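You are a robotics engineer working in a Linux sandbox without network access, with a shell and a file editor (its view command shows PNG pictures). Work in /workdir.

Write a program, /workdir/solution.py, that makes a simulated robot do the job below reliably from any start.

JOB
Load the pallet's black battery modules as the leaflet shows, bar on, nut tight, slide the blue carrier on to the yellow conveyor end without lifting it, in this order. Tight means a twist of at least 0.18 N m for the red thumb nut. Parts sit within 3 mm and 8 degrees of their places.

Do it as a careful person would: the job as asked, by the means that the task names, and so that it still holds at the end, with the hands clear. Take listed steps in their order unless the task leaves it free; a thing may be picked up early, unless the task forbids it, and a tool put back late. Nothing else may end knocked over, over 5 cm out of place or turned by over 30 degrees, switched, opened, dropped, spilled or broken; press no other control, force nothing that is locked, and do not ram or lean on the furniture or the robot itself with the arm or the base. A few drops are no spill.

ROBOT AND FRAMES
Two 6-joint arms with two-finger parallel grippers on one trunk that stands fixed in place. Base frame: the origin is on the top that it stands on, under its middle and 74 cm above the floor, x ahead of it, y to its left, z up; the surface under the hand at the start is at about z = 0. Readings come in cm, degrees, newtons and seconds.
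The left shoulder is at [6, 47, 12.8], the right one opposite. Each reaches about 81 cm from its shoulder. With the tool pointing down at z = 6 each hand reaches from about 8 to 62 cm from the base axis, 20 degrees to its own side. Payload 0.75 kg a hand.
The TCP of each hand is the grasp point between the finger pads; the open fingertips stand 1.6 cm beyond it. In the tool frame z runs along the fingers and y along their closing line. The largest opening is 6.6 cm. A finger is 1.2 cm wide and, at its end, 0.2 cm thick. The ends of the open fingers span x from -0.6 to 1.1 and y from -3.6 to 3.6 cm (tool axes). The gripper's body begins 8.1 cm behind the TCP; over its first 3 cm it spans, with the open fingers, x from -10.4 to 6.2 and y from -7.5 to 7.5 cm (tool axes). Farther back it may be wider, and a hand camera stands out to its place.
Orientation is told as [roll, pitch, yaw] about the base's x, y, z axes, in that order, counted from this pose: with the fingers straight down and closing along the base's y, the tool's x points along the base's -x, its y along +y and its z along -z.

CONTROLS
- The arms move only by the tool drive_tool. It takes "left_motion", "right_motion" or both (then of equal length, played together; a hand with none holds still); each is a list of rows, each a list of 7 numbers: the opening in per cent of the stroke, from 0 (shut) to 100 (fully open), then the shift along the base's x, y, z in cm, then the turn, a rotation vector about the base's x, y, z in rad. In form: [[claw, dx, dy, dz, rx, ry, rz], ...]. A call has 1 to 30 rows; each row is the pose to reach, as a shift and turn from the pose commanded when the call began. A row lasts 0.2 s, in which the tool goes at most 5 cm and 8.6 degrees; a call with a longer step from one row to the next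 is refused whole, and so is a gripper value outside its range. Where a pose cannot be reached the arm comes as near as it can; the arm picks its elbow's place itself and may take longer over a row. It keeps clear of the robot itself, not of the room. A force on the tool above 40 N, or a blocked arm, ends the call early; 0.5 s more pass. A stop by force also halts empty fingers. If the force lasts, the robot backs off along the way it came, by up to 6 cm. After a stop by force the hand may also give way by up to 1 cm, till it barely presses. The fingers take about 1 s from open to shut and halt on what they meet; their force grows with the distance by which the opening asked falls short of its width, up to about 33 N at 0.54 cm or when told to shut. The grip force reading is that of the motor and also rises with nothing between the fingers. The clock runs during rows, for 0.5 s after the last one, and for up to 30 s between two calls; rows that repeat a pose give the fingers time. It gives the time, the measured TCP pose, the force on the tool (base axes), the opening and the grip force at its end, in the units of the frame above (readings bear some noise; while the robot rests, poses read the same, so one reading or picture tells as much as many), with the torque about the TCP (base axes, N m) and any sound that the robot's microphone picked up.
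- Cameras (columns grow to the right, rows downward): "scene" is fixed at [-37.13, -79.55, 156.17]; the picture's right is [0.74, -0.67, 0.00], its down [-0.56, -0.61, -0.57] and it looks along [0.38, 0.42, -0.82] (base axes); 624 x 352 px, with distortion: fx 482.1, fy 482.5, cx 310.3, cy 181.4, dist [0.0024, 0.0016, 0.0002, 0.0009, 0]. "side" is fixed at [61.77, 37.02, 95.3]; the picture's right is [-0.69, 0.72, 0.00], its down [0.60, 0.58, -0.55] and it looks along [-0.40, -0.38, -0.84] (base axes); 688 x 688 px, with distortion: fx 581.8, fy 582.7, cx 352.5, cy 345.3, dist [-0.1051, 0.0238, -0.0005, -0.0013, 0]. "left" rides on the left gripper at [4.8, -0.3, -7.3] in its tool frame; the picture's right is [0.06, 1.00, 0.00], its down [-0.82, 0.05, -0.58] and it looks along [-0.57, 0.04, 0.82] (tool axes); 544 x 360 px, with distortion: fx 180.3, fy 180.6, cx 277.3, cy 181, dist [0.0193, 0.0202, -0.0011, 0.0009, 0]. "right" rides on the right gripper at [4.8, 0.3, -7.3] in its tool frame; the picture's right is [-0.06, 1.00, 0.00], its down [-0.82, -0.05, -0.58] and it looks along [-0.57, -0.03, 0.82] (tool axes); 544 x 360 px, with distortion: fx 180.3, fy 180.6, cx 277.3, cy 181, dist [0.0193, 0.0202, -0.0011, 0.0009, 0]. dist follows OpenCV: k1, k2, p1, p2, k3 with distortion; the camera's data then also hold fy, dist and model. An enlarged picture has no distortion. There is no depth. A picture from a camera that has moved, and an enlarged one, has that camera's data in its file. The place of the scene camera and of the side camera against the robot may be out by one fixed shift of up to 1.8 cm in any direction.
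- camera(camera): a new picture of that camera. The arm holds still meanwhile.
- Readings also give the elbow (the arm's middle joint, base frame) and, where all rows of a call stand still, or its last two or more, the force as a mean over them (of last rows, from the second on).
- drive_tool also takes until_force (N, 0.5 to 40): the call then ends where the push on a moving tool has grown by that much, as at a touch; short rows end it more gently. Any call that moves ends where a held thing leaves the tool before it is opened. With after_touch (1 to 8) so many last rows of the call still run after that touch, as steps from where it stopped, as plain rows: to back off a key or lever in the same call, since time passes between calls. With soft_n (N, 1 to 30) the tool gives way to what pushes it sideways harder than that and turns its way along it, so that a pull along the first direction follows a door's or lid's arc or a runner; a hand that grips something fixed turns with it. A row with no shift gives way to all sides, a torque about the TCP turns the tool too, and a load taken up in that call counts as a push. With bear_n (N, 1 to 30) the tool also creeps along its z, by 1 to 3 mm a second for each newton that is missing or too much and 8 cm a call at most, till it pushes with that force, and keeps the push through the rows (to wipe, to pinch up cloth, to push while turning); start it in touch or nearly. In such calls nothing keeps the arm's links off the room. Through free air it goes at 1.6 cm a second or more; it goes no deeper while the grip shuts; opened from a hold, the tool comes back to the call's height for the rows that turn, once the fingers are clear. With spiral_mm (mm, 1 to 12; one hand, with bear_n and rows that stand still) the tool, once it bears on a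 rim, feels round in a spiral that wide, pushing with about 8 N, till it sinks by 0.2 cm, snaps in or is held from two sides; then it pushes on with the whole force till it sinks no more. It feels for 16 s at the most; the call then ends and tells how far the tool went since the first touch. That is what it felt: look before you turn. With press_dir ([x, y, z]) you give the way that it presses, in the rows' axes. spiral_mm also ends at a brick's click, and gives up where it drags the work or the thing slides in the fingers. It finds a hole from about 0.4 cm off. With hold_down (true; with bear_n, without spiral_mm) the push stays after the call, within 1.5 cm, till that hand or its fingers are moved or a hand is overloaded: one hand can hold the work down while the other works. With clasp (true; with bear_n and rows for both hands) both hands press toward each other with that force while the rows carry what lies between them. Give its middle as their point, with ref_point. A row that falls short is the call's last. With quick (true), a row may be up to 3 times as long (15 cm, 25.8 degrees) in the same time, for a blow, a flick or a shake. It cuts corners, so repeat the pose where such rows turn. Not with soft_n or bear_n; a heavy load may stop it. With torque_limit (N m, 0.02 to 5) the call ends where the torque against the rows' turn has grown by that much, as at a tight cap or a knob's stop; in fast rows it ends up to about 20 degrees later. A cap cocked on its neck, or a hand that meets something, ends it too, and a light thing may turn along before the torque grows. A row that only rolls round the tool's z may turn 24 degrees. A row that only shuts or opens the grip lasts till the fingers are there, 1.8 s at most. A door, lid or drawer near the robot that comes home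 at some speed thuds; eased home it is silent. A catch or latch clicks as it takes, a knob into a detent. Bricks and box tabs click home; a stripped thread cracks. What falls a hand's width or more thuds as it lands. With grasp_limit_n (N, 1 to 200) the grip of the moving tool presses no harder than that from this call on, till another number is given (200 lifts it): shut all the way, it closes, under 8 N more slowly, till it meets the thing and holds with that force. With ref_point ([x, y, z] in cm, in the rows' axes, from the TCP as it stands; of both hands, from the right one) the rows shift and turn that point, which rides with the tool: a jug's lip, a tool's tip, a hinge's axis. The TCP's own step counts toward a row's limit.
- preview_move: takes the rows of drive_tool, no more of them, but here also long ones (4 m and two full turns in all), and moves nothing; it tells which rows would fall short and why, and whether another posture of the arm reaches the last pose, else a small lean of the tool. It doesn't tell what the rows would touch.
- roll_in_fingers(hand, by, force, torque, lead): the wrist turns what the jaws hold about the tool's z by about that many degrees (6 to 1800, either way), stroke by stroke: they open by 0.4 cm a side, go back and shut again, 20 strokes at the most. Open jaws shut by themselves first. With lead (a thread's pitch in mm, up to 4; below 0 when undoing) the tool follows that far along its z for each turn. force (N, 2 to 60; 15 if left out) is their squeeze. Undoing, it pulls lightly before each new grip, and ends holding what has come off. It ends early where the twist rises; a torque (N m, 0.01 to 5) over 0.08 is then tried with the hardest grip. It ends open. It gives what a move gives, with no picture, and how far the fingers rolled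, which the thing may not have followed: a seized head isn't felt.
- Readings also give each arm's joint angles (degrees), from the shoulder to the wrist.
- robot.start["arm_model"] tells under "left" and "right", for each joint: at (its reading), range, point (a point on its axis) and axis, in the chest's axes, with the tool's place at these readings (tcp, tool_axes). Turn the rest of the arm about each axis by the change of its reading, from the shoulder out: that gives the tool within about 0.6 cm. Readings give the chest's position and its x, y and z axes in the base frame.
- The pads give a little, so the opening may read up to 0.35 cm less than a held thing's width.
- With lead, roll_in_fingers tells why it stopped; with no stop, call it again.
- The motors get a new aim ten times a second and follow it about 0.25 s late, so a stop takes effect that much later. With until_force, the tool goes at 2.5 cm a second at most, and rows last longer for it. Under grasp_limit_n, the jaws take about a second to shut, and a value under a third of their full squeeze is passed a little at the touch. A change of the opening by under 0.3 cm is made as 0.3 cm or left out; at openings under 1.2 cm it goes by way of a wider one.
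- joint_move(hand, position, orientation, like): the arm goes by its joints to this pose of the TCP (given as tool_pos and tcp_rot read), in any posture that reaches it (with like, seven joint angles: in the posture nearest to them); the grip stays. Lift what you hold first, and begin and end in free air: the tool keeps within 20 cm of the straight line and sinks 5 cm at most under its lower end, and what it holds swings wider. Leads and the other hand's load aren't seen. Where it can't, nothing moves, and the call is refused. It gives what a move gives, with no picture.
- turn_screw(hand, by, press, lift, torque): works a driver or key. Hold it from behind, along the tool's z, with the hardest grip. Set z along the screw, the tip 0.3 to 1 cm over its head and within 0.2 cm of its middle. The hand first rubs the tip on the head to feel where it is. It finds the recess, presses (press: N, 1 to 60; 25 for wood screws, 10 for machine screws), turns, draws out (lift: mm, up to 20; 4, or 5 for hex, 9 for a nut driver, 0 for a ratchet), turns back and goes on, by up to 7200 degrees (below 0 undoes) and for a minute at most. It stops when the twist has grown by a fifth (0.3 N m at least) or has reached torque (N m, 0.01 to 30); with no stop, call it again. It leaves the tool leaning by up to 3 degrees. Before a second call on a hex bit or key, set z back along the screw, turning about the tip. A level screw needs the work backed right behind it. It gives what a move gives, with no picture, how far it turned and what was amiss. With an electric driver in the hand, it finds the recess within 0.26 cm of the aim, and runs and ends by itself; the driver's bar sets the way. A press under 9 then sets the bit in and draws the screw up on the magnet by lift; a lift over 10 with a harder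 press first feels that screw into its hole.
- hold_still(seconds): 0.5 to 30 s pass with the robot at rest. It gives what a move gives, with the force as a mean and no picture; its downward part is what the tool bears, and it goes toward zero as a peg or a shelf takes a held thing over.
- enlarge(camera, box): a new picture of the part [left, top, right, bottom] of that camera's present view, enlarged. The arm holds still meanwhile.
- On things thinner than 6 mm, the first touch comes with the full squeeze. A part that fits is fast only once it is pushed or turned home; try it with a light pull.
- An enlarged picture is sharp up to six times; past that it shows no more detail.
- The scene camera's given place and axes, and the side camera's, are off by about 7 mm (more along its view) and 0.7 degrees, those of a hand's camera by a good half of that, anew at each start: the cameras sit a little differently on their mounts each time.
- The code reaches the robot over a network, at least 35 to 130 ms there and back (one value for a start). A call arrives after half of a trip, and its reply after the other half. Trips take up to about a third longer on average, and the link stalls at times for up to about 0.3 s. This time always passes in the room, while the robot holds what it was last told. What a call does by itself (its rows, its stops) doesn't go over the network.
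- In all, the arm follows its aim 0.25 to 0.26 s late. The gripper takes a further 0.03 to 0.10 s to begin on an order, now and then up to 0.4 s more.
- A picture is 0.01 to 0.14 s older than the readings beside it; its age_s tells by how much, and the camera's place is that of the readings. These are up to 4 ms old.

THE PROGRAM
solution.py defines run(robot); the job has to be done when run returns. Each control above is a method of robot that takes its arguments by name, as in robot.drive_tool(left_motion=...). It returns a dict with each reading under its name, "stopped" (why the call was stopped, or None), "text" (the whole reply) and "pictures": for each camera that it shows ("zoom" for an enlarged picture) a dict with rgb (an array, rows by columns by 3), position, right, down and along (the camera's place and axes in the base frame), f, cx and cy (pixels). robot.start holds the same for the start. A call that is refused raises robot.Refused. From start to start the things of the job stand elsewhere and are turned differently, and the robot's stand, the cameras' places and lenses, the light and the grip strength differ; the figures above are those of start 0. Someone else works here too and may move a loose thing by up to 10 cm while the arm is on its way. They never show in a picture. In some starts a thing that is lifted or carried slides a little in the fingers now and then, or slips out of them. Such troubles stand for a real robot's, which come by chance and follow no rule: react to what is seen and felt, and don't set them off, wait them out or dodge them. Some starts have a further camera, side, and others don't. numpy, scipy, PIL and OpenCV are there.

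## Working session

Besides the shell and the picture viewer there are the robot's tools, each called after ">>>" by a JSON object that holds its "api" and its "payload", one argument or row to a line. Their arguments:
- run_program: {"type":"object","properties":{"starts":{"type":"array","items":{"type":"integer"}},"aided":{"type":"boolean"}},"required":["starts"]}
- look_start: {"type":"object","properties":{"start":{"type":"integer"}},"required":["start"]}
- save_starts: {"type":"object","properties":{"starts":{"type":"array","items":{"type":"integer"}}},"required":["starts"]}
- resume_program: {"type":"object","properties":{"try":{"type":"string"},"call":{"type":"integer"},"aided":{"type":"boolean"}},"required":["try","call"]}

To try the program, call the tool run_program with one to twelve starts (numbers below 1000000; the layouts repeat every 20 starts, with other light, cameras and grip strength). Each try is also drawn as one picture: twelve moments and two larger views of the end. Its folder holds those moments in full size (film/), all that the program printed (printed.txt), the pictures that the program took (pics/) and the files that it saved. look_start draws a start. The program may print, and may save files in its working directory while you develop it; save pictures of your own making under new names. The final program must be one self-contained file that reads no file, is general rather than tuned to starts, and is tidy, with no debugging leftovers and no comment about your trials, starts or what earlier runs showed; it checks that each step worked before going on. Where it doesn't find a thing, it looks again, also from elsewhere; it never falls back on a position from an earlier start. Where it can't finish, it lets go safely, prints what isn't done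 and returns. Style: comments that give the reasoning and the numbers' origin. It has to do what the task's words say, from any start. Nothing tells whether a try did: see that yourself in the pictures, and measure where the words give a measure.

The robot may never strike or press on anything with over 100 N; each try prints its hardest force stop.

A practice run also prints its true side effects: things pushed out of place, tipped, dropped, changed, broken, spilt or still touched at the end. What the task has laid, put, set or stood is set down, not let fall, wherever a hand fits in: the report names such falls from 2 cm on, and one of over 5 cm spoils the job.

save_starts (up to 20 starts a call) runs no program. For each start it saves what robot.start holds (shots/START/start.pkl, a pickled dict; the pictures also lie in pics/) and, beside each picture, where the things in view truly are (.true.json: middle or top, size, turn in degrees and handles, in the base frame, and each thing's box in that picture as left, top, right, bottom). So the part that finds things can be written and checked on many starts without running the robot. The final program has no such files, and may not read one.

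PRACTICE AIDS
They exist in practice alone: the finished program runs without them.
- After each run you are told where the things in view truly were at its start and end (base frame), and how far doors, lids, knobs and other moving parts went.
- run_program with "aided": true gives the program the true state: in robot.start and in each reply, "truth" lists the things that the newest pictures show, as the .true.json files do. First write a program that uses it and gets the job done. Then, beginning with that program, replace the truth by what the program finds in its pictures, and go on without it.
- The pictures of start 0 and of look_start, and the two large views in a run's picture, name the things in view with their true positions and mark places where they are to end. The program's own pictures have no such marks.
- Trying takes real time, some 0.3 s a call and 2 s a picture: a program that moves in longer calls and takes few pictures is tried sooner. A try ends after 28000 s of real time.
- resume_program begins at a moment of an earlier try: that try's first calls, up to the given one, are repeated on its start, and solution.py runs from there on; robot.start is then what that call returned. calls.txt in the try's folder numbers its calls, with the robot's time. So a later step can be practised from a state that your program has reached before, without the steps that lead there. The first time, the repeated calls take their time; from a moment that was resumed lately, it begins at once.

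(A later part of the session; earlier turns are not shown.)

>>> {"api": "run_program", "payload": {
  "starts": [100,101,102,103,104,105]
}}

```text
start 100: the program ran to its end; ended at 537 s after 375 calls; force stops 0; side effects: none; picture: runs/024_start100/film.png
truly, at the start (base frame, cm): compact battery module middle [40.2, 34.3, 8.3], turned -109.0 degrees; compact battery module middle [40.0, 27.5, 8.3], turned -60.0 degrees; compact battery module middle [39.5, 20.8, 8.3], turned -128.0 degrees; compact battery module middle [39.2, 14.0, 8.3], turned -95.0 degrees; compact battery module middle [31.2, 34.6, 8.3], turned -78.0 degrees; compact battery module middle [30.9, 27.8, 8.3], turned -87.0 degrees; compact battery module middle [30.8, 21.1, 8.3], turned -109.0 degrees; compact battery module middle [30.6, 14.2, 8.3], turned -119.0 degrees; hold-down bar middle [42.7, -28.5, 5.5], turned -83.0 degrees; red thumb nut middle [44.7, -44.9, 5.7], turned -83.0 degrees; blue carrier middle [27.5, -10.2, 10.4], turned -90.0 degrees; shallow cardboard tray middle [35.3, 24.3, 5.0], turned -92.0 degrees; quarter pallet middle [35.3, 24.3, 1.8], turned -92.0 degrees; conveyor roller middle [27.5, -24.3, 3.0], turned to 0.0 degrees (shut 0.0, open 360.0); conveyor roller middle [27.5, -29.3, 3.0], turned to 0.0 degrees (shut 0.0, open 360.0); loading leaflet middle [58.8, 7.6, 13.3], turned -96.0 degrees
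truly, at the end (base frame, cm): compact battery module middle [23.4, -33.7, 9.7], turned -90.0 degrees; compact battery module middle [23.4, -46.9, 9.7], turned -90.0 degrees; compact battery module middle [31.4, -33.6, 9.7], turned -91.0 degrees; compact battery module middle [31.4, -46.9, 9.7], turned -90.0 degrees; compact battery module middle [23.4, -40.2, 9.7], turned -90.0 degrees; compact battery module middle [23.5, -53.4, 9.7], turned -89.0 degrees; compact battery module middle [31.5, -40.2, 9.7], turned -90.0 degrees; compact battery module middle [31.4, -53.5, 9.7], turned -90.0 degrees; hold-down bar middle [27.5, -43.6, 14.5], turned -90.0 degrees; red thumb nut middle [27.4, -43.6, 15.7], turned -123.0 degrees; blue carrier middle [27.4, -43.6, 10.4], turned -90.0 degrees; conveyor roller middle [27.5, -39.4, 3.0], turned to 789.0 degrees (shut 0.0, open 360.0); conveyor roller middle [27.5, -44.5, 3.0], turned to 561.1 degrees (shut 0.0, open 360.0); conveyor roller middle [27.5, -34.4, 3.0], turned to 1021.3 degrees (shut 0.0, open 360.0); conveyor roller middle [27.5, -49.5, 3.0], turned to 330.0 degrees (shut 0.0, open 360.0); conveyor roller middle [27.5, -29.3, 3.0], turned to 1203.9 degrees (shut 0.0, open 360.0)
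truly, parts that move: conveyor roller turns from 0 (shut) to 360 (open) degrees: 0 at the start, 0 to 0 on the way, 0 at the end; conveyor roller turns from 0 (shut) to 360 (open) degrees: 0 at the start, 0 to 1203.9 on the way, 1203.9 at the end; conveyor roller turns from 0 (shut) to 360 (open) degrees: 0 at the start, 0 to 1021.3 on the way, 1021.3 at the end; conveyor roller turns from 0 (shut) to 360 (open) degrees: 0 at the start, 0 to 789.1 on the way, 789 at the end; conveyor roller turns from 0 (shut) to 360 (open) degrees: 0 at the start, 0 to 561.2 on the way, 561.1 at the end; conveyor roller turns from 0 (shut) to 360 (open) degrees: 0 at the start, 0 to 330.1 on the way, 330 at the end; conveyor roller turns from 0 (shut) to 360 (open) degrees: -0 at the start, -0 to 24.4 on the way, 24.4 at the end; conveyor roller turns from 0 (shut) to 360 (open) degrees: -0 at the start, -0 to 24.3 on the way, 24.3 at the end
Calibrated on 10 pictures, with a misfit of 0.7 sigma.
The module: it slipped out of the fingers.
The nut is down on the bar, and tight with 0.27 N m.
The carrier stands on the yellow end, against the stop.

start 101: the program ran to its end; ended at 576 s after 392 calls; force stops 0; side effects: none; picture: runs/024_start101/film.png
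truly, at the start (base frame, cm): compact battery module middle [34.0, 31.6, 8.3], turned -104.0 degrees; compact battery module middle [34.4, 24.8, 8.3], turned -56.0 degrees; compact battery module middle [34.4, 18.1, 8.3], turned -123.0 degrees; compact battery module middle [34.7, 11.2, 8.3], turned -91.0 degrees; compact battery module middle [25.0, 31.1, 8.3], turned -73.0 degrees; compact battery module middle [25.2, 24.3, 8.3], turned -83.0 degrees; compact battery module middle [25.7, 17.6, 8.3], turned -105.0 degrees; compact battery module middle [26.1, 10.7, 8.3], turned -115.0 degrees; hold-down bar middle [46.5, -39.4, 5.5], turned -85.0 degrees; red thumb nut middle [47.9, -55.9, 5.7], turned -85.0 degrees; blue carrier middle [32.5, -15.2, 10.4], turned -90.0 degrees; shallow cardboard tray middle [30.0, 21.2, 5.0], turned -87.0 degrees; quarter pallet middle [30.0, 21.2, 1.8], turned -87.0 degrees; conveyor roller middle [32.5, -29.3, 3.0], turned to 0.0 degrees (shut 0.0, open 360.0); conveyor roller middle [32.5, -34.3, 3.0], turned to 0.0 degrees (shut 0.0, open 360.0); conveyor roller middle [32.5, -39.4, 3.0], turned to 0.0 degrees (shut 0.0, open 360.0)
truly, at the end (base frame, cm): compact battery module middle [28.3, -38.7, 9.7], turned -91.0 degrees; compact battery module middle [28.4, -51.8, 9.7], turned -90.0 degrees; compact battery module middle [36.4, -45.3, 9.7], turned -91.0 degrees; compact battery module middle [36.3, -58.5, 9.7], turned -90.0 degrees; compact battery module middle [28.4, -45.2, 9.7], turned -90.0 degrees; compact battery module middle [28.4, -58.6, 9.7], turned -90.0 degrees; compact battery module middle [36.4, -38.7, 9.7], turned -90.0 degrees; compact battery module middle [36.3, -51.9, 9.7], turned -89.0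 degrees; hold-down bar middle [32.4, -48.6, 14.5], turned -90.0 degrees; red thumb nut middle [32.4, -48.6, 15.7], turned -122.0 degrees; blue carrier middle [32.4, -48.6, 10.4], turned -90.0 degrees; conveyor roller middle [32.5, -39.4, 3.0], turned to 1024.6 degrees (shut 0.0, open 360.0); conveyor roller middle [32.5, -44.4, 3.0], turned to 792.8 degrees (shut 0.0, open 360.0); conveyor roller middle [32.5, -34.3, 3.0], turned to 1204.0 degrees (shut 0.0, open 360.0); conveyor roller middle [32.5, -49.5, 3.0], turned to 560.4 degrees (shut 0.0, open 360.0); conveyor roller middle [32.5, -29.3, 3.0], turned to 1205.7 degrees (shut 0.0, open 360.0)
truly, parts that move: conveyor roller turns from 0 (shut) to 360 (open) degrees: 0 at the start, 0 to 1205.7 on the way, 1205.7 at the end; conveyor roller turns from 0 (shut) to 360 (open) degrees: 0 at the start, 0 to 1204 on the way, 1204 at the end; conveyor roller turns from 0 (shut) to 360 (open) degrees: 0 at the start, 0 to 1024.7 on the way, 1024.6 at the end; conveyor roller turns from 0 (shut) to 360 (open) degrees: 0 at the start, 0 to 792.8 on the way, 792.8 at the end; conveyor roller turns from 0 (shut) to 360 (open) degrees: 0 at the start, 0 to 560.5 on the way, 560.4 at the end; conveyor roller turns from 0 (shut) to 360 (open) degrees: -0 at the start, -9.2 to -0 on the way, -9.1 at the end; conveyor roller turns from 0 (shut) to 360 (open) degrees: -0 at the start, -2.5 to 7.2 on the way, 7.2 at the end; conveyor roller turns from 0 (shut) to 360 (open) degrees: -1.2 at the start, -6.5 to -1.2 on the way, -6.5 at the end
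Calibrated on 10 pictures, with a misfit of 0.7 sigma.
The module: it slipped out of the fingers.
The module: it is no longer where it was.
The nut is down on the bar, and tight with 0.27 N m.
The carrier stands on the yellow end, against the stop.

start 102: the program ran to its end; ended at 709 s after 481 calls; force stops 0; side effects: none; picture: runs/024_start102/film.png
truly, at the start (base frame, cm): compact battery module middle [25.6, 31.1, 8.3], turned -95.0 degrees; compact battery module middle [27.0, 24.4, 8.3], turned -47.0 degrees; compact battery module middle [28.0, 17.8, 8.3], turned -115.0 degrees; compact battery module middle [29.3, 11.1, 8.3], turned -82.0 degrees; compact battery module middle [16.8, 29.3, 8.3], turned -65.0 degrees; compact battery module middle [18.0, 22.6, 8.3], turned -74.0 degrees; compact battery module middle [19.5, 16.1, 8.3], turned -96.0 degrees; compact battery module middle [20.8, 9.3, 8.3], turned -106.0 degrees; hold-down bar middle [49.8, -35.8, 5.5], turned -97.0 degrees; red thumb nut middle [47.7, -52.2, 5.7], turned -97.0 degrees; blue carrier middle [32.5, -15.2, 10.4], turned -90.0 degrees; shallow cardboard tray middle [23.2, 20.2, 5.0], turned -79.0 degrees; conveyor roller middle [32.5, -29.3, 3.0], turned to 0.0 degrees (shut 0.0, open 360.0); quarter pallet middle [23.2, 20.2, 1.8], turned -79.0 degrees; conveyor roller middle [32.5, -34.3, 3.0], turned to 0.0 degrees (shut 0.0, open 360.0); conveyor roller middle [32.5, -39.4, 3.0], turned to 0.0 degrees (shut 0.0, open 360.0)
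truly, at the end (base frame, cm): compact battery module middle [28.4, -38.7, 9.7], turned -90.0 degrees; compact battery module middle [28.5, -52.0, 9.7], turned -91.0 degrees; compact battery module middle [36.6, -45.4, 9.7], turned -90.0 degrees; compact battery module middle [36.5, -58.4, 9.7], turned -91.0 degrees; compact battery module middle [28.5, -45.4, 9.7], turned -89.0 degrees; compact battery module middle [28.6, -58.6, 9.7], turned -90.0 degrees; compact battery module middle [36.5, -38.7, 9.7], turned -89.0 degrees; compact battery module middle [36.5, -51.9, 9.7], turned -90.0 degrees; hold-down bar middle [32.6, -48.7, 14.5], turned -90.0 degrees; red thumb nut middle [32.5, -48.6, 15.7], turned -132.0 degrees; blue carrier middle [32.5, -48.6, 10.4], turned -90.0 degrees; conveyor roller middle [32.5, -39.4, 3.0], turned to 1019.8 degrees (shut 0.0, open 360.0); conveyor roller middle [32.5, -44.4, 3.0], turned to 789.7 degrees (shut 0.0, open 360.0); conveyor roller middle [32.5, -34.3, 3.0], turned to 1205.1 degrees (shut 0.0, open 360.0); conveyor roller middle [32.5, -49.5, 3.0], turned to 560.0 degrees (shut 0.0, open 360.0); conveyor roller middle [32.5, -29.3, 3.0], turned to 1209.1 degrees (shut 0.0, open 360.0)
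truly, parts that move: conveyor roller turns from 0 (shut) to 360 (open) degrees: 0 at the start, 0 to 1209.1 on the way, 1209.1 at the end; conveyor roller turns from 0 (shut) to 360 (open) degrees: 0 at the start, 0 to 1205.1 on the way, 1205.1 at the end; conveyor roller turns from 0 (shut) to 360 (open) degrees: 0 at the start, 0 to 1019.8 on the way, 1019.8 at the end; conveyor roller turns from 0 (shut) to 360 (open) degrees: 0 at the start, 0 to 789.7 on the way, 789.7 at the end; conveyor roller turns from 0 (shut) to 360 (open) degrees: 0 at the start, 0 to 560.1 on the way, 560 at the end; conveyor roller turns from 0 (shut) to 360 (open) degrees: -0 at the start, -8.8 to 5.3 on the way, -8.8 at the end; conveyor roller turns from 0 (shut) to 360 (open) degrees: -0 at the start, -1.1 to 9.9 on the way, 9.9 at the end; conveyor roller turns from 0 (shut) to 360 (open) degrees: -0 at the start, -0 to 21.3 on the way, 21.3 at the end
Calibrated on 10 pictures, with a misfit of 0.9 sigma.
The module: it slipped out of the fingers.
The module: it is no longer where it was.
The nut is down on the bar, and tight with 0.26 N m.
The carrier stands on the yellow end, against the stop.

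start 103: the program ran to its end; ended at 510 s after 360 calls; force stops 0; side effects: none; picture: runs/024_start103/film.png
truly, at the start (base frame, cm): compact battery module middle [41.3, 40.9, 8.3], turned -130.0 degrees; compact battery module middle [38.8, 34.6, 8.3], turned -81.0 degrees; compact battery module middle [35.9, 28.6, 8.3], turned -149.0 degrees; compact battery module middle [33.2, 22.3, 8.3], turned -116.0 degrees; compact battery module middle [33.1, 44.4, 8.3], turned -99.0 degrees; compact battery module middle [30.3, 38.2, 8.3], turned -108.0 degrees; compact battery module middle [27.9, 31.9, 8.3], turned -130.0 degrees; compact battery module middle [25.2, 25.6, 8.3], turned -140.0 degrees; hold-down bar middle [44.7, -27.3, 5.5], turned -90.0 degrees; red thumb nut middle [44.8, -43.8, 5.7], turned -90.0 degrees; blue carrier middle [27.5, -0.2, 10.4], turned -90.0 degrees; shallow cardboard tray middle [33.2, 33.3, 5.0], turned -113.0 degrees; quarter pallet middle [33.2, 33.3, 1.8], turned -113.0 degrees; conveyor roller middle [27.5, -14.3, 3.0], turned to 0.0 degrees (shut 0.0, open 360.0); conveyor roller middle [27.5, -19.3, 3.0], turned to 0.0 degrees (shut 0.0, open 360.0); conveyor roller middle [27.5, -24.4, 3.0], turned to 0.0 degrees (shut 0.0, open 360.0)
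truly, at the end (base frame, cm): compact battery module middle [23.4, -30.3, 9.7], turned -90.0 degrees; compact battery module middle [23.4, -43.5, 9.7], turned -90.0 degrees; compact battery module middle [31.3, -30.3, 9.7], turned -90.0 degrees; compact battery module middle [31.4, -43.4, 9.7], turned -90.0 degrees; compact battery module middle [23.4, -23.7, 9.7], turned -90.0 degrees; compact battery module middle [23.4, -36.9, 9.7], turned -91.0 degrees; compact battery module middle [31.4, -23.8, 9.7], turned -91.0 degrees; compact battery module middle [31.4, -36.9, 9.7], turned -91.0 degrees; hold-down bar middle [27.4, -33.6, 14.5], turned -90.0 degrees; red thumb nut middle [27.4, -33.6, 15.7], turned -121.0 degrees; blue carrier middle [27.4, -33.6, 10.4], turned -90.0 degrees; conveyor roller middle [27.5, -39.5, 3.0], turned to 332.5 degrees (shut 0.0, open 360.0); conveyor roller middle [27.5, -44.6, 3.0], turned to 100.9 degrees (shut 0.0, open 360.0); conveyor roller middle [27.5, -34.5, 3.0], turned to 563.2 degrees (shut 0.0, open 360.0); shallow cardboard tray middle [33.2, 33.3, 5.0], turned -113.0 degrees; conveyor roller middle [27.5, -29.4, 3.0], turned to 794.1 degrees (shut 0.0, open 360.0)
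truly, parts that move: conveyor roller turns from 0 (shut) to 360 (open) degrees: 0 at the start, 0 to 0 on the way, 0 at the end; conveyor roller turns from 0 (shut) to 360 (open) degrees: 0 at the start, 0 to 0 on the way, 0 at the end; conveyor roller turns from 0 (shut) to 360 (open) degrees: 0 at the start, 0 to 1025.5 on the way, 1025.5 at the end; conveyor roller turns from 0 (shut) to 360 (open) degrees: 0 at the start, 0 to 332.6 on the way, 332.5 at the end; conveyor roller turns from 0 (shut) to 360 (open) degrees: 0 at the start, 0 to 101 on the way, 100.9 at the end; conveyor roller turns from 0 (shut) to 360 (open) degrees: 0 at the start, 0 to 563.2 on the way, 563.2 at the end; conveyor roller turns from 0 (shut) to 360 (open) degrees: 0 at the start, 0 to 794.1 on the way, 794.1 at the end; conveyor roller turns from 0 (shut) to 360 (open) degrees: -0 at the start, -0 to 26 on the way, 26 at the end
Calibrated on 10 pictures, with a misfit of 1.0 sigma.
The nut is down on the bar, and tight with 0.26 N m.
The carrier stands on the yellow end, against the stop.

start 104: the program ran to its end; ended at 589 s after 386 calls; force stops 0; side effects: none; picture: runs/024_start104/film.png
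truly, at the start (base frame, cm): compact battery module middle [23.0, 31.3, 8.3], turned -84.0 degrees; compact battery module middle [25.7, 25.1, 8.3], turned -36.0 degrees; compact battery module middle [28.0, 18.7, 8.3], turned -103.0 degrees; compact battery module middle [30.6, 12.4, 8.3], turned -71.0 degrees; compact battery module middle [14.7, 27.8, 8.3], turned -53.0 degrees; compact battery module middle [17.2, 21.5, 8.3], turned -63.0 degrees; compact battery module middle [20.0, 15.4, 8.3], turned -85.0 degrees; compact battery module middle [22.6, 9.0, 8.3], turned -95.0 degrees; hold-down bar middle [48.4, -36.6, 5.5], turned -93.0 degrees; red thumb nut middle [47.4, -53.0, 5.7], turned -93.0 degrees; blue carrier middle [32.5, -15.2, 10.4], turned -90.0 degrees; shallow cardboard tray middle [22.8, 20.2, 5.0], turned -67.0 degrees; quarter pallet middle [22.8, 20.2, 1.8], turned -67.0 degrees; conveyor roller middle [32.5, -29.3, 3.0], turned to 0.0 degrees (shut 0.0, open 360.0); conveyor roller middle [32.5, -34.3, 3.0], turned to 0.0 degrees (shut 0.0, open 360.0); conveyor roller middle [32.5, -39.4, 3.0], turned to 0.0 degrees (shut 0.0, open 360.0)
truly, at the end (base frame, cm): compact battery module middle [28.5, -38.7, 9.7], turned -90.0 degrees; compact battery module middle [28.7, -51.8, 9.7], turned -89.0 degrees; compact battery module middle [36.6, -45.2, 9.7], turned -90.0 degrees; compact battery module middle [36.6, -51.8, 9.7], turned -89.0 degrees; compact battery module middle [28.6, -45.2, 9.7], turned -90.0 degrees; compact battery module middle [28.7, -58.5, 9.7], turned -90.0 degrees; compact battery module middle [36.5, -38.7, 9.7], turned -90.0 degrees; compact battery module middle [36.6, -58.5, 9.7], turned -90.0 degrees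; hold-down bar middle [32.6, -48.5, 14.5], turned -90.0 degrees; red thumb nut middle [32.6, -48.6, 15.7], turned -134.0 degrees; blue carrier middle [32.6, -48.6, 10.4], turned -90.0 degrees; conveyor roller middle [32.5, -39.4, 3.0], turned to 1015.0 degrees (shut 0.0, open 360.0); conveyor roller middle [32.5, -44.4, 3.0], turned to 784.4 degrees (shut 0.0, open 360.0); conveyor roller middle [32.5, -34.3, 3.0], turned to 1199.8 degrees (shut 0.0, open 360.0); conveyor roller middle [32.5, -49.5, 3.0], turned to 553.1 degrees (shut 0.0, open 360.0); conveyor roller middle [32.5, -29.3, 3.0], turned to 1202.3 degrees (shut 0.0, open 360.0)
truly, parts that move: conveyor roller turns from 0 (shut) to 360 (open) degrees: 0 at the start, 0 to 1202.3 on the way, 1202.3 at the end; conveyor roller turns from 0 (shut) to 360 (open) degrees: 0 at the start, 0 to 1199.8 on the way, 1199.8 at the end; conveyor roller turns from 0 (shut) to 360 (open) degrees: 0 at the start, 0 to 1015.1 on the way, 1015 at the end; conveyor roller turns from 0 (shut) to 360 (open) degrees: 0 at the start, 0 to 784.5 on the way, 784.4 at the end; conveyor roller turns from 0 (shut) to 360 (open) degrees: 0 at the start, 0 to 553.1 on the way, 553.1 at the end; conveyor roller turns from 0 (shut) to 360 (open) degrees: -0 at the start, -4.3 to 9.7 on the way, 2.2 at the end; conveyor roller turns from 0 (shut) to 360 (open) degrees: -0 at the start, -9 to 5 on the way, -9 at the end; conveyor roller turns from 0 (shut) to 360 (open) degrees: -0 at the start, -0.9 to 6.1 on the way, 5.6 at the end
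Calibrated on 10 pictures, with a misfit of 0.7 sigma.
The nut is down on the bar, and tight with 0.28 N m.
The carrier stands on the yellow end, against the stop.

start 105: the program ran to its end; ended at 602 s after 422 calls; force stops 0; side effects: none; picture: runs/024_start105/film.png
truly, at the start (base frame, cm): compact battery module middle [23.7, 28.6, 8.3], turned -96.0 degrees; compact battery module middle [25.0, 21.9, 8.3], turned -48.0 degrees; compact battery module middle [26.0, 15.3, 8.3], turned -115.0 degrees; compact battery module middle [27.1, 8.5, 8.3], turned -83.0 degrees; compact battery module middle [14.9, 26.9, 8.3], turned -65.0 degrees; compact battery module middle [16.0, 20.2, 8.3], turned -75.0 degrees; compact battery module middle [17.4, 13.7, 8.3], turned -97.0 degrees; compact battery module middle [18.7, 6.9, 8.3], turned -107.0 degrees; hold-down bar middle [48.4, -31.0, 5.5], turned -80.0 degrees; red thumb nut middle [51.3, -47.2, 5.7], turned -80.0 degrees; blue carrier middle [32.5, -15.2, 10.4], turned -90.0 degrees; conveyor roller middle [32.5, -29.3, 3.0], turned to 0.0 degrees (shut 0.0, open 360.0); shallow cardboard tray middle [21.1, 17.8, 5.0], turned -79.0 degrees; conveyor roller middle [32.5, -34.3, 3.0], turned to 0.0 degrees (shut 0.0, open 360.0); quarter pallet middle [21.1, 17.8, 1.8], turned -79.0 degrees; conveyor roller middle [32.5, -39.4, 3.0], turned to 0.0 degrees (shut 0.0, open 360.0)
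truly, at the end (base frame, cm): compact battery module middle [28.5, -45.3, 9.7], turned -90.0 degrees; compact battery module middle [28.5, -52.0, 9.7], turned -91.0 degrees; compact battery module middle [36.5, -45.4, 9.7], turned -90.0 degrees; compact battery module middle [36.5, -58.6, 9.7], turned -89.0 degrees; compact battery module middle [28.5, -38.8, 9.7], turned -90.0 degrees; compact battery module middle [28.5, -58.6, 9.7], turned -90.0 degrees; compact battery module middle [36.5, -38.7, 9.7], turned -91.0 degrees; compact battery module middle [36.5, -52.0, 9.7], turned -89.0 degrees; hold-down bar middle [32.5, -48.7, 14.5], turned -90.0 degrees; red thumb nut middle [32.5, -48.6, 15.7], turned -112.0 degrees; blue carrier middle [32.5, -48.6, 10.4], turned -90.0 degrees; conveyor roller middle [32.5, -39.4, 3.0], turned to 1020.7 degrees (shut 0.0, open 360.0); conveyor roller middle [32.5, -44.4, 3.0], turned to 789.0 degrees (shut 0.0, open 360.0); conveyor roller middle [32.5, -34.3, 3.0], turned to 1203.4 degrees (shut 0.0, open 360.0); conveyor roller middle [32.5, -49.5, 3.0], turned to 559.9 degrees (shut 0.0, open 360.0); conveyor roller middle [32.5, -29.3, 3.0], turned to 1204.7 degrees (shut 0.0, open 360.0)
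truly, parts that move: conveyor roller turns from 0 (shut) to 360 (open) degrees: 0 at the start, 0 to 1204.7 on the way, 1204.7 at the end; conveyor roller turns from 0 (shut) to 360 (open) degrees: 0 at the start, 0 to 1203.4 on the way, 1203.4 at the end; conveyor roller turns from 0 (shut) to 360 (open) degrees: 0 at the start, 0 to 1020.8 on the way, 1020.7 at the end; conveyor roller turns from 0 (shut) to 360 (open) degrees: 0 at the start, 0 to 789 on the way, 789 at the end; conveyor roller turns from 0 (shut) to 360 (open) degrees: 0 at the start, 0 to 560 on the way, 559.9 at the end; conveyor roller turns from 0 (shut) to 360 (open) degrees: -0 at the start, -9.2 to -0 on the way, -9.2 at the end; conveyor roller turns from 0 (shut) to 360 (open) degrees: -0 at the start, -6.9 to -0 on the way, -6.9 at the end; conveyor roller turns from 0 (shut) to 360 (open) degrees: -0 at the start, -6.8 to 2.5 on the way, 2.5 at the end
Calibrated on 10 pictures, with a misfit of 1.1 sigma.
The module: it slipped out of the fingers.
The nut is down on the bar, and tight with 0.28 N m.
The carrier stands on the yellow end, against the stop.
```

View /workdir/runs/024_start102/film.png

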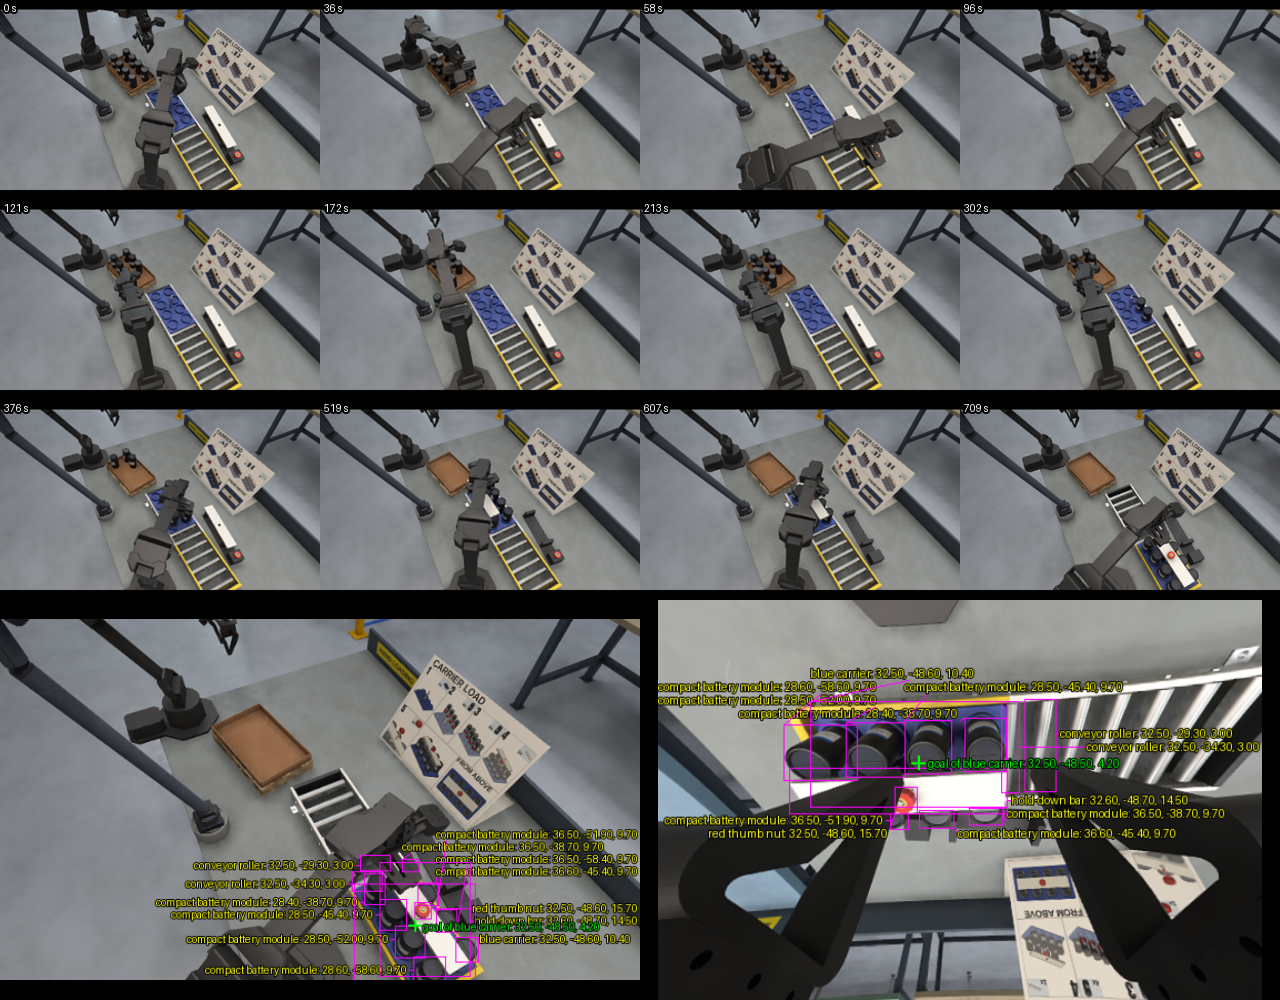

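```bash
cd /workdir; for s in 100 101 102 105; do echo == $s; grep -n -A12 "PRINT The module" runs/024_start$s/log.txt | cut -c1-220 | head -60; done
```

```text
== 100
231:[191] PRINT The module: it slipped out of the fingers.
232-[192] grip l 5.5 -> 5.47 f0.0
233-[193] move l t=282 to [30.24 27.1  19.99] h-38.1 t11.6 err [ 0.1  -0.   -0.08] 0.2deg F[-0.4 -0.6 -2.9] w6.58
234-[194] renew_command l unsure False slack [ 0.02 -0.63 -0.45 -0.07  0.2   0.16]
235-[195] move l t=285 to [29.89 27.25 29.96] h-0.0 t0.0 err [ 0.06  0.02 -0.35] 0.5deg F[-3.2  1.8 -3.3] w6.58
236-[196] note module 34/0.47 29/0.40 44/0.61 30/0.42 28/0.39 32/0.44 23/0.32 27/0.38
237-        [32.03 35.06 12.52] h19.0 t0.0
238-        [40.66 34.01 12.6 ] h-19.0 t0.0
239-[197] move l t=288 to [32.02 35.07 16.19] h-35.0 t12.0 err [-0.06 -0.   -0.23] 0.4deg F[ 0.1 -0.4  2.3] w5.47
240-[198] note module 34/0.59 29/0.51 17/0.24 21/0.32 32/0.44 22/0.31 25/0.42 18/0.31
241-        [32.02 35.04 12.8 ] h19.0 t0.0
242-[199] move l t=290 to [32.   35.05 11.83] h-35.0 t12.0 err [ 0.02 -0.11  0.03] 0.5deg F[-0.1  0.1  2.1] w5.47
243-[200] grip l 3.7 -> 4.47 f29.0
== 101
154:[125] PRINT The module: it slipped out of the fingers.
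155-[126] grip l 5.5 -> 5.46 f0.1
156-[127] move l t=191 to [27.31 14.69 19.99] h-66.3 t18.4 err [ 0.08 -0.04 -0.05] 0.3deg F[ 1.8 -0.8 -3.1] w6.57
157-[128] renew_command l unsure False slack [-0.05 -0.81 -0.35  0.04  0.2   0.11]
158-[129] move l t=194 to [27.4  14.63 29.8 ] h-0.0 t0.0 err [ 0.01 -0.06 -0.23] 0.6deg F[-2.4  4.  -4.1] w6.57
159-[130] note module 39/0.54 35/0.49 45/0.62 31/0.43 38/0.58 28/0.42 44/0.61 41/0.57
160-        [25.35 24.42 12.6 ] h8.0 t0.0
161-        [25.67 17.68 12.54] h-12.0 t0.0
162-[131] move l t=198 to [25.6  17.85 16.16] h-66.0 t18.0 err [ 0.04  0.07 -0.26] 0.8deg F[0.1 0.5 2. ] w5.46
163-[132] note module 33/0.77 29/0.67 38/0.53 23/0.32 14/0.48 9/0.32 26/0.36 24/0.56
164-        [25.7  17.74 12.7 ] h-12.0 t0.0
165-[133] move l t=200 to [25.63 17.9  11.72] h-66.0 t18.0 err [-0.11 -0.19  0.07] 0.4deg F[ 0.2 -0.4  2. ] w5.46
166-[134] move l t=201 to [25.63 17.9  11.72] h-66.0 t18.0 err [-0.02  0.04 -0.02] 0.3deg F[-0.1 -0.6  0.9] w5.46
--
226:[186] PRINT The module: it is no longer where it was.
227-[187] grip r 5.5 -> 5.49 f0.1
228-[188] move r t=282 to [15.58 -2.77 30.97] h-0.0 t0.0 err [ 0.19  0.31 -0.53] 0.7deg F[-1.6 -7.3 -4.7] w6.6
229-[189] note module 52/0.72 39/0.54 45/0.62 33/0.46 44/0.61 39/0.54 33/0.77 28/0.65
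230-[190] move r t=284 to [ 4.58 -2.77 30.97] h-0.0 t0.0 err [ 0.19  0.18 -0.39] 0.9deg F[0.8 7.4 4. ] w6.6
231-[191] note module 72/1.00 72/1.00 43/0.60 41/0.57 44/0.61 35/0.49 27/0.38 46/0.64
232-        [ 6.47 -6.09  8.53] h-3.0 t0.0
233-[192] move r t=288 to [ 6.47 -6.11 12.2 ] h93.0 t12.0 err [ 0.3   0.11 -0.37] 0.8deg F[0.5 1.  1.9] w5.49
234-[193] note module 72/1.00 72/1.00 15/0.50 13/0.43 23/0.44 15/0.29 14/0.39 14/0.27
235-        [ 6.41 -6.1   8.58] h-3.0 t0.0
236-[194] move r t=290 to [ 6.41 -6.12  7.61] h93.0 t12.0 err [-0.01 -0.04  0.  ] 0.1deg F[0.6 1.5 1.6] w5.49
237-[195] grip r 3.7 -> 4.5 f22.3
238-[196] move r t=295 to [ 28.84 -18.39  16.48] h96.3 t12.0 err [ 0.16  0.32 -0.35] 0.4deg F[-2.8 -2.3 -3. ] w4.5
== 102
105:[ 89] PRINT The module: it slipped out of the fingers.
106-[ 90] grip r 5.5 -> 5.51 f0.1
107-[ 91] move r t=127 to [14.94 -2.55 23.84] h40.8 t0.5 err [ 0.    0.08 -0.08] 0.1deg F[0.6 3.6 2.1] w6.6
108-[ 92] renew_command r unsure False slack [-0.04  0.36 -0.21 -0.01  0.2  -0.03]
109-[ 93] move r t=130 to [15.05 -2.9  29.59] h-0.0 t0.0 err [ 0.02  0.18 -0.29] 0.6deg F[-0.2 -5.9 -5.1] w6.6
110-[ 94] note module 48/0.67 41/0.57 47/0.65 36/0.50 72/1.00 72/1.00 35/0.49 29/0.40
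111-        [14.04 -1.95  8.53] h-159.0 t0.0
112-[ 95] move r t=132 to [ 4.05 -2.9  29.59] h-0.0 t0.0 err [-0.01 -0.08  0.03] 0.2deg F[ 0.  -2.3 -3.6] w6.6
113-[ 96] note module 72/1.00 72/1.00 42/0.58 40/0.56 43/0.60 35/0.49 23/0.43 19/0.37
114-        [14.09 -1.93  8.48] h20.0 t0.0
115-[ 97] move r t=134 to [24.08 -2.9  30.14] h-0.0 t6.0 err [ 0.02  0.03 -0.56] 0.8deg F[-3.4 -7.  -5.1] w6.6
116-[ 98] note module 53/0.74 47/0.65 38/0.53 31/0.43 47/0.65 38/0.53 30/0.42 26/0.36
117-        [21.49  9.26 12.85] h-17.0 t0.0
--
143:[118] PRINT The module: it is no longer where it was.
144-[119] grip r 5.5 -> 5.51 f0.1
145-[120] move r t=172 to [14.41 -2.42 29.59] h-0.0 t0.0 err [ 0.1   0.04 -0.43] 0.5deg F[-2.6 -7.  -5. ] w6.6
146-[121] note module 72/1.00 72/1.00 46/0.64 37/0.51 45/0.62 40/0.56 35/0.49 32/0.44
147-        [9.3  2.74 8.82] h22.0 t0.0
148-[122] move r t=174 to [ 3.41 -2.42 29.59] h-0.0 t0.0 err [-0.05 -0.01 -0.28] 0.5deg F[ 0.  -6.4 -5.2] w6.6
149-[123] note module 72/1.00 72/1.00 41/0.57 40/0.56 23/0.59 23/0.59 31/0.52 25/0.42
150-        [9.43 2.73 8.57] h21.0 t0.0
151-[124] move r t=176 to [21.22 -2.42 30.78] h-0.0 t12.0 err [-0.16 -0.12 -0.24] 0.5deg F[-1.9 -7.6 -4.3] w6.6
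152-[125] note module 53/0.74 42/0.58 39/0.54 33/0.46 46/0.64 36/0.50 56/0.78 48/0.67
153-        [21.48  9.3  12.87] h-17.0 t0.0
154-[126] move r t=178 to [ 14.41 -17.42  29.59] h-0.0 t0.0 err [ 0.03  0.01 -0.06] 0.2deg F[1.2 4.5 3.4] w6.6
155-[127] note module 46/0.64 32/0.44 39/0.54 32/0.44 43/0.60 28/0.39 30/0.42 22/0.33
== 105
229:[196] PRINT The module: it slipped out of the fingers.
230-[197] grip l 5.5 -> 5.45 f0.0
231-[198] move l t=281 to [15.72 -1.76 19.99] h-75.4 t0.3 err [ 0.01  0.02 -0.11] 0.2deg F[-1.9  8.1 -2.9] w5.45
232-[199] renew_command l unsure False slack [ 0.03  0.65 -0.45  0.01 -0.01  0.09]
233-[200] move l t=286 to [25.   40.99 27.  ] h-0.0 t0.0 err [-0.13  0.1   0.15] 0.2deg F[ 0.7 -0.9 -2.4] w5.45
234-[201] move r t=289 to [15.94 -2.1  29.65] h-0.0 t0.0 err [ 0.28  0.01 -0.48] 1.1deg F[-2.2 -8.6 -5.8] w6.6
235-[202] note module 41/0.57 31/0.43 52/0.72 42/0.58 34/0.47 24/0.33 31/0.43 22/0.31
236-        [19.36  8.12 12.65] h20.0 t0.0
237-[203] move r t=293 to [19.36  8.1  16.32] h74.0 t12.0 err [ 0.24  0.01 -1.15] 1.4deg F[ 2.7 10.1  2.2] w5.51
238-[204] note module 26/0.36 30/0.42 21/0.29 37/0.51 29/0.40 24/0.33 21/0.29 29/0.40
239-        [19.25  7.9  12.85] h21.0 t0.0
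240-[205] move r t=295 to [19.24  7.88 11.87] h75.0 t12.0 err [0.11 0.26 0.61] 0.3deg F[1.  1.7 1.9] w5.51
241-[206] move r t=296 to [19.24  7.88 11.87] h75.0 t12.0 err [-0.01 -0.04 -0.43] 0.5deg F[2.3 8.4 1.2] w5.51
```

```bash
cd /workdir; sed -n 212,300p runs/024_start105/log.txt | cut -c1-200
```

```text
[183] see_held module 66/1.00 65/0.98 19/0.27 66/1.00 65/0.98 [ 28.14 -25.49  17.18] h-0.5 t0.3 inhand [ 0.29  0.   -0.92] d[ 0.01 -0.    0.  ] [ 0.1  0.1 -0. ] 
[183] see_carrier 97/0.93 97/0.93 23/0.22 [ 32.2  -15.56   7.05] h-0.4 t0.0
[184] move r t=260 to [ 28.35 -25.25  15.33] h41.5 t0.2 err [ 0.   -0.05 -0.09] 0.3deg F[ 0.3  0.1 -0.2] w4.52
[185] move r t=261 to [ 28.35 -25.25  12.81] h41.5 t0.2 err [0.07 0.09 0.31] 0.4deg F[-0.6 -1.1 15.1] w4.52
[186] see_held module 69/1.00 69/1.00 21/0.34 69/1.00 69/1.00 [ 28.17 -25.41  14.02] h-0.3 t0.1 inhand [ 0.27  0.01 -0.93] d[-0.02  0.   -0.01] [-0.1  0.4 -0. ] 
[187] move r t=262 to [ 28.38 -25.23  13.09] h41.6 t0.3 err [0.05 0.06 0.03] 0.1deg F[-0.8 -0.7 11.2] w4.52
[188] grip r 5.5 -> 5.51 f0.0
[189] move r t=265 to [ 28.43 -25.2   16.95] h41.7 t0.3 err [-0.05 -0.08 -0.06] 0.4deg F[ 0.4  0.2 -3.1] w5.51
[190] move r t=268 to [ 25.   -41.01  27.  ] h-0.0 t0.0 err [-0.01 -0.01  0.14] 0.3deg F[ 1.1  1.1 -1.7] w5.51
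[191] move l t=270 to [25.46 21.31 16.19] h-37.0 t0.0 err [-0.14  0.01 -0.44] 0.4deg F[ 0.1 -0.2  2.3] w5.45
[192] note module 16/0.22 33/0.46 20/0.28 26/0.36 25/0.35 20/0.28 16/0.26 27/0.38
        [25.33 21.49 12.71] h42.0 t0.0
        [24.06 28.16 12.72] h-7.0 t0.0
[193] move l t=272 to [25.57 21.31 11.71] h-36.0 t0.0 err [0.22 0.17 0.08] 0.1deg F[-0.3 -1.   2.7] w5.45
[194] move l t=274 to [25.57 21.31 11.71] h-36.0 t0.0 err [-0.11 -0.02 -0.08] 0.1deg F[ 0.7 -0.9  1.4] w5.45
[195] grip l 3.7 -> 4.46 f22.0
[196] STOPPED drive_tool stopped in row 11 (left hand): the held thing left the tool; the commanded pose is now the measured one
[196] PRINT The module: it slipped out of the fingers.
[197] grip l 5.5 -> 5.45 f0.0
[198] move l t=281 to [15.72 -1.76 19.99] h-75.4 t0.3 err [ 0.01  0.02 -0.11] 0.2deg F[-1.9  8.1 -2.9] w5.45
[199] renew_command l unsure False slack [ 0.03  0.65 -0.45  0.01 -0.01  0.09]
[200] move l t=286 to [25.   40.99 27.  ] h-0.0 t0.0 err [-0.13  0.1   0.15] 0.2deg F[ 0.7 -0.9 -2.4] w5.45
[201] move r t=289 to [15.94 -2.1  29.65] h-0.0 t0.0 err [ 0.28  0.01 -0.48] 1.1deg F[-2.2 -8.6 -5.8] w6.6
[202] note module 41/0.57 31/0.43 52/0.72 42/0.58 34/0.47 24/0.33 31/0.43 22/0.31
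        [19.36  8.12 12.65] h20.0 t0.0
[203] move r t=293 to [19.36  8.1  16.32] h74.0 t12.0 err [ 0.24  0.01 -1.15] 1.4deg F[ 2.7 10.1  2.2] w5.51
[204] note module 26/0.36 30/0.42 21/0.29 37/0.51 29/0.40 24/0.33 21/0.29 29/0.40
        [19.25  7.9  12.85] h21.0 t0.0
[205] move r t=295 to [19.24  7.88 11.87] h75.0 t12.0 err [0.11 0.26 0.61] 0.3deg F[1.  1.7 1.9] w5.51
[206] move r t=296 to [19.24  7.88 11.87] h75.0 t12.0 err [-0.01 -0.04 -0.43] 0.5deg F[2.3 8.4 1.2] w5.51
[207] grip r 3.7 -> 4.46 f26.9
[208] move r t=301 to [ 28.14 -18.88  16.05] h53.7 t11.5 err [ 0.2  -0.01 -0.32] 0.9deg F[ 3.   3.9 -0.8] w4.46
[209] see_held module 53/0.74 50/0.69 22/0.31 52/0.72 46/0.64 10/0.15 32/0.44 29/0.40 None 
[210] move r t=302 to [ 28.14 -18.88  15.75] h53.7 t11.5 err [-0.06  0.11  0.  ] 0.4deg F[ 3.2  3.6 -1.7] w4.46
[211] see_held module 61/0.85 56/0.78 16/0.31 62/0.86 56/0.78 26/0.40 39/0.54 34/0.47 None 
[211] see_carrier 145/0.81 145/0.81 41/0.24 [ 32.22 -15.54   7.1 ] h-0.5 t0.1
[212] move r t=303 to [ 28.15 -18.84  14.9 ] h53.6 t11.5 err [-0.    0.07  0.05] 0.1deg F[-0.5 -0.8  0.5] w4.46
[213] move r t=305 to [ 28.15 -18.84  12.38] h53.6 t11.5 err [0.06 0.07 0.29] 0.2deg F[-4.  -3.4 15. ] w4.46
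[214] see_held module 71/0.99 70/0.97 24/0.33 24/0.33 [ 28.3  -18.68  14.12] h-0.7 t0.9 inhand [-0.53  0.01 -1.39] d[-0.19  0.01 -0.03] [-0.   0.9  0. ] 
[215] move r t=306 to [ 28.17 -18.88  12.65] h53.5 t11.5 err [0.03 0.1  0.02] 0.1deg F[-5.2 -2.8  7.6] w4.46
[216] grip r 5.5 -> 5.45 f0.1
[217] move r t=308 to [ 28.42 -18.96  16.22] h53.3 t10.9 err [ 0.17 -0.07 -0.28] 1.0deg F[ 0.   0.2 -3.7] w5.45
[218] move r t=312 to [ 25.   -41.01  27.  ] h-0.0 t0.0 err [ 0.25  0.02 -0.31] 0.8deg F[ 1.3  0.3 -3. ] w5.45
[219] move l t=314 to [24.28 27.96 16.42] h-43.0 t0.0 err [-0.1  -0.09 -0.25] 0.5deg F[ 0.8 -0.9  1.3] w5.45
[220] note module 39/0.75 37/0.71 30/0.42 22/0.31 21/0.47 14/0.30 27/0.38 27/0.38
        [24.11 28.19 12.73] h-7.0 t0.0
[221] move l t=316 to [24.33 27.98 11.73] h-43.0 t0.0 err [ 0.03  0.3  -0.09] 0.3deg F[ 0.5 -0.6  1.9] w5.45
[222] move l t=317 to [24.33 27.98 11.73] h-43.0 t0.0 err [ 0.12 -0.09  0.05] 0.1deg F[-2.1  2.8 -1.7] w5.45
[223] grip l 3.7 -> 4.46 f22.3
[224] move l t=322 to [15.37 -3.25 16.5 ] h-36.0 t0.1 err [ 0.   -0.06 -0.23] 0.3deg F[-1.9  7.2 -3.4] w4.46
[225] see_held module 61/1.00 61/1.00 20/0.28 61/1.00 61/1.00 [14.95 -3.09 17.21] h-0.1 t0.4 inhand [ 0.53 -0.   -0.97] d[ 0.08  0.02 -0.01] [-0.1  0.   0. ] 
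[226] move l t=324 to [15.43 -3.31  9.13] h-36.0 t0.2 err [-0.08  0.2   0.01] 0.2deg F[ 0.9 -1.2 -0.1] w4.46
[227] move l t=325 to [15.43 -3.31  7.28] h-36.0 t0.2 err [ 0.04 -0.08  0.33] 0.4deg F[ 0.  -0.2 12. ] w4.46
[228] move l t=326 to [15.47 -3.39  7.62] h-35.6 t0.3 err [-0. -0. -0.] 0.0deg F[ 0.7 -0.3  7.8] w4.46
[229] grip l 5.5 -> 5.48 f0.2
[230] move l t=329 to [15.48 -3.39 11.57] h-35.7 t0.2 err [-0.09  0.08 -0.65] 0.9deg F[ 0.   0.5 -2.8] w5.48
[231] move l t=333 to [25.   40.99 27.  ] h-0.0 t0.0 err [-0.21 -0.04  0.02] 0.4deg F[ 0.3 -0.9 -1.8] w5.48
[232] move r t=337 to [15.04 -2.78 12.28] h90.4 t0.0 err [ 0.15 -0.12 -0.49] 1.3deg F[-0.1  1.1  2. ] w5.45
[233] note module 72/1.00 69/0.96 16/0.35 12/0.67 10/0.56 20/0.30 17/0.74 13/0.57
        [14.92 -3.23  8.74] h-0.0 t0.0
[234] move r t=339 to [14.92 -2.93  7.74] h90.0 t0.0 err [-0.02  0.27 -0.05] 0.4deg F[-0.2  1.1  2.9] w5.45
[235] move r t=340 to [14.92 -2.93  7.74] h90.0 t0.0 err [ 0.06 -0.06 -0.18] 0.3deg F[ 0.9  5.8 -1.1] w5.45
[236] grip r 3.7 -> 4.52 f23.2
[237] move r t=344 to [ 28.32 -11.96  16.27] h89.4 t0.3 err [ 0.11  0.05 -0.6 ] 1.0deg F[ 3.6  5.8 -0.7] w4.52
[238] see_held module 72/1.00 70/0.97 19/0.26 54/0.75 50/0.69 [ 28.44 -12.09  16.87] h0.5 t0.8 inhand [ 0.08  0.01 -1.18] d[-0.17 -0.05 -0.01] [ 0.1 -0.3 -1. ] 
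[239] move r t=346 to [ 28.27 -12.14  15.97] h88.4 t0.5 err [ 0.11  0.09 -0.02] 0.5deg F[ 2.8  4.9 -0.6] w4.52
[240] see_held module 69/1.00 65/0.96 26/0.36 69/1.00 65/0.96 [ 28.35 -12.24  17.12] h-0.2 t0.4 inhand [ 0.09  0.01 -1.18] d[ 0.01 -0.    0.  ] [ 0.2 -0.1  0. ] 
[240] see_carrier 108/0.82 108/0.82 19/0.16 [ 32.21 -15.56   7.1 ] h-0.5 t0.1
[241] move r t=347 to [ 28.25 -12.14  15.12] h88.4 t0.6 err [0.01 0.16 0.2 ] 0.7deg F[ 0.  -0.5  0.4] w4.52
[242] move r t=348 to [ 28.25 -12.14  15.12] h88.4 t0.6 err [-0.03  0.08 -0.04] 0.3deg F[-0.8 -1.  -1.2] w4.52
[243] move r t=349 to [ 28.25 -12.14  12.6 ] h88.4 t0.6 err [0.04 0.14 0.33] 0.2deg F[-0.5 -0.5 11.8] w4.52
[244] see_held module 72/1.00 72/1.00 15/0.22 72/1.00 72/1.00 [ 28.3  -12.23  14.08] h-0.4 t0.3 inhand [ 0.08  0.01 -1.18] d[-0.01  0.   -0.  ] [-0.3  0.1 -0. ] 
[245] move r t=350 to [ 28.31 -12.16  12.9 ] h88.6 t0.7 err [-0.02  0.16  0.03] 0.1deg F[-1.9 -0.4 12. ] w4.52
[246] grip r 5.5 -> 5.51 f0.0
[247] move r t=353 to [ 28.51 -12.15  16.54] h88.6 t1.0 err [ 0.15  0.05 -0.71] 1.0deg F[-0.5 -0.2 -3.3] w5.51
[248] move r t=357 to [ 25.   -41.01  27.  ] h-0.0 t0.0 err [ 0.11 -0.01 -0.14] 0.6deg F[3.8 1.9 0.7] w5.51
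[249] move l t=360 to [15.12 26.61 16.37] h-36.0 t12.0 err [-0.12  0.17 -0.33] 0.6deg F[-0.4  0.1  1.7] w5.48
[250] note module 29/0.40 21/0.29 21/0.31 24/0.33 24/0.33 20/0.28 21/0.29 22/0.31
        [15.17 26.63 12.76] h24.0 t0.0
[251] move l t=362 to [15.15 26.64 11.79] h-36.0 t12.0 err [0.1  0.07 0.08] 0.3deg F[-0.2  1.   2.1] w5.48
[252] grip l 3.7 -> 4.49 f21.9
[253] move l t=367 to [28.42 -5.58 16.56] h-60.4 t11.8 err [-0.01 -0.09 -0.48] 0.3deg F[-3.4  8.9 -4.9] w4.49
[254] see_held module 70/0.97 69/0.96 20/0.30 70/0.97 69/0.96 [28.33 -5.66 17.  ] h-0.4 t0.4 inhand [-0.11  0.02 -0.92] d[ 0.06  0.13 -0.04] [ 0.3  0.1 -0.1] 
[255] move l t=368 to [28.34 -5.7  16.23] h-60.4 t11.9 err [ 0.07  0.09 -0.13] 0.5deg F[ 1.5 -3.7 -0.5] w4.49
[256] see_held module 72/1.00 70/0.97 14/0.22 72/1.00 70/0.97 [28.35 -5.61 17.04] h-0.7 t0.7 inhand [-0.1   0.01 -0.92] d[ 0.01 -0.01 -0.  ] [-0.2  0.1  0. ] 
[256] see_carrier 105/0.83 105/0.83 26/0.20 [ 32.23 -15.53   7.04] h-0.5 t0.0
[257] move l t=369 to [28.36 -5.69 15.32] h-60.3 t11.9 err [ 0.03  0.11 -0.48] 0.2deg F[ 3.4 -7.9 -1.1] w4.49
[258] move l t=370 to [28.36 -5.69 15.32] h-60.3 t11.9 err [ 0.    0.15 -0.17] 0.4deg F[-2.2  4.7 -3.8] w4.49
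[259] move l t=371 to [28.36 -5.69 15.32] h-60.3 t11.9 err [ 0.04 -0.06  0.26] 0.4deg F[-3.6  6.2 -3.9] w4.49
```

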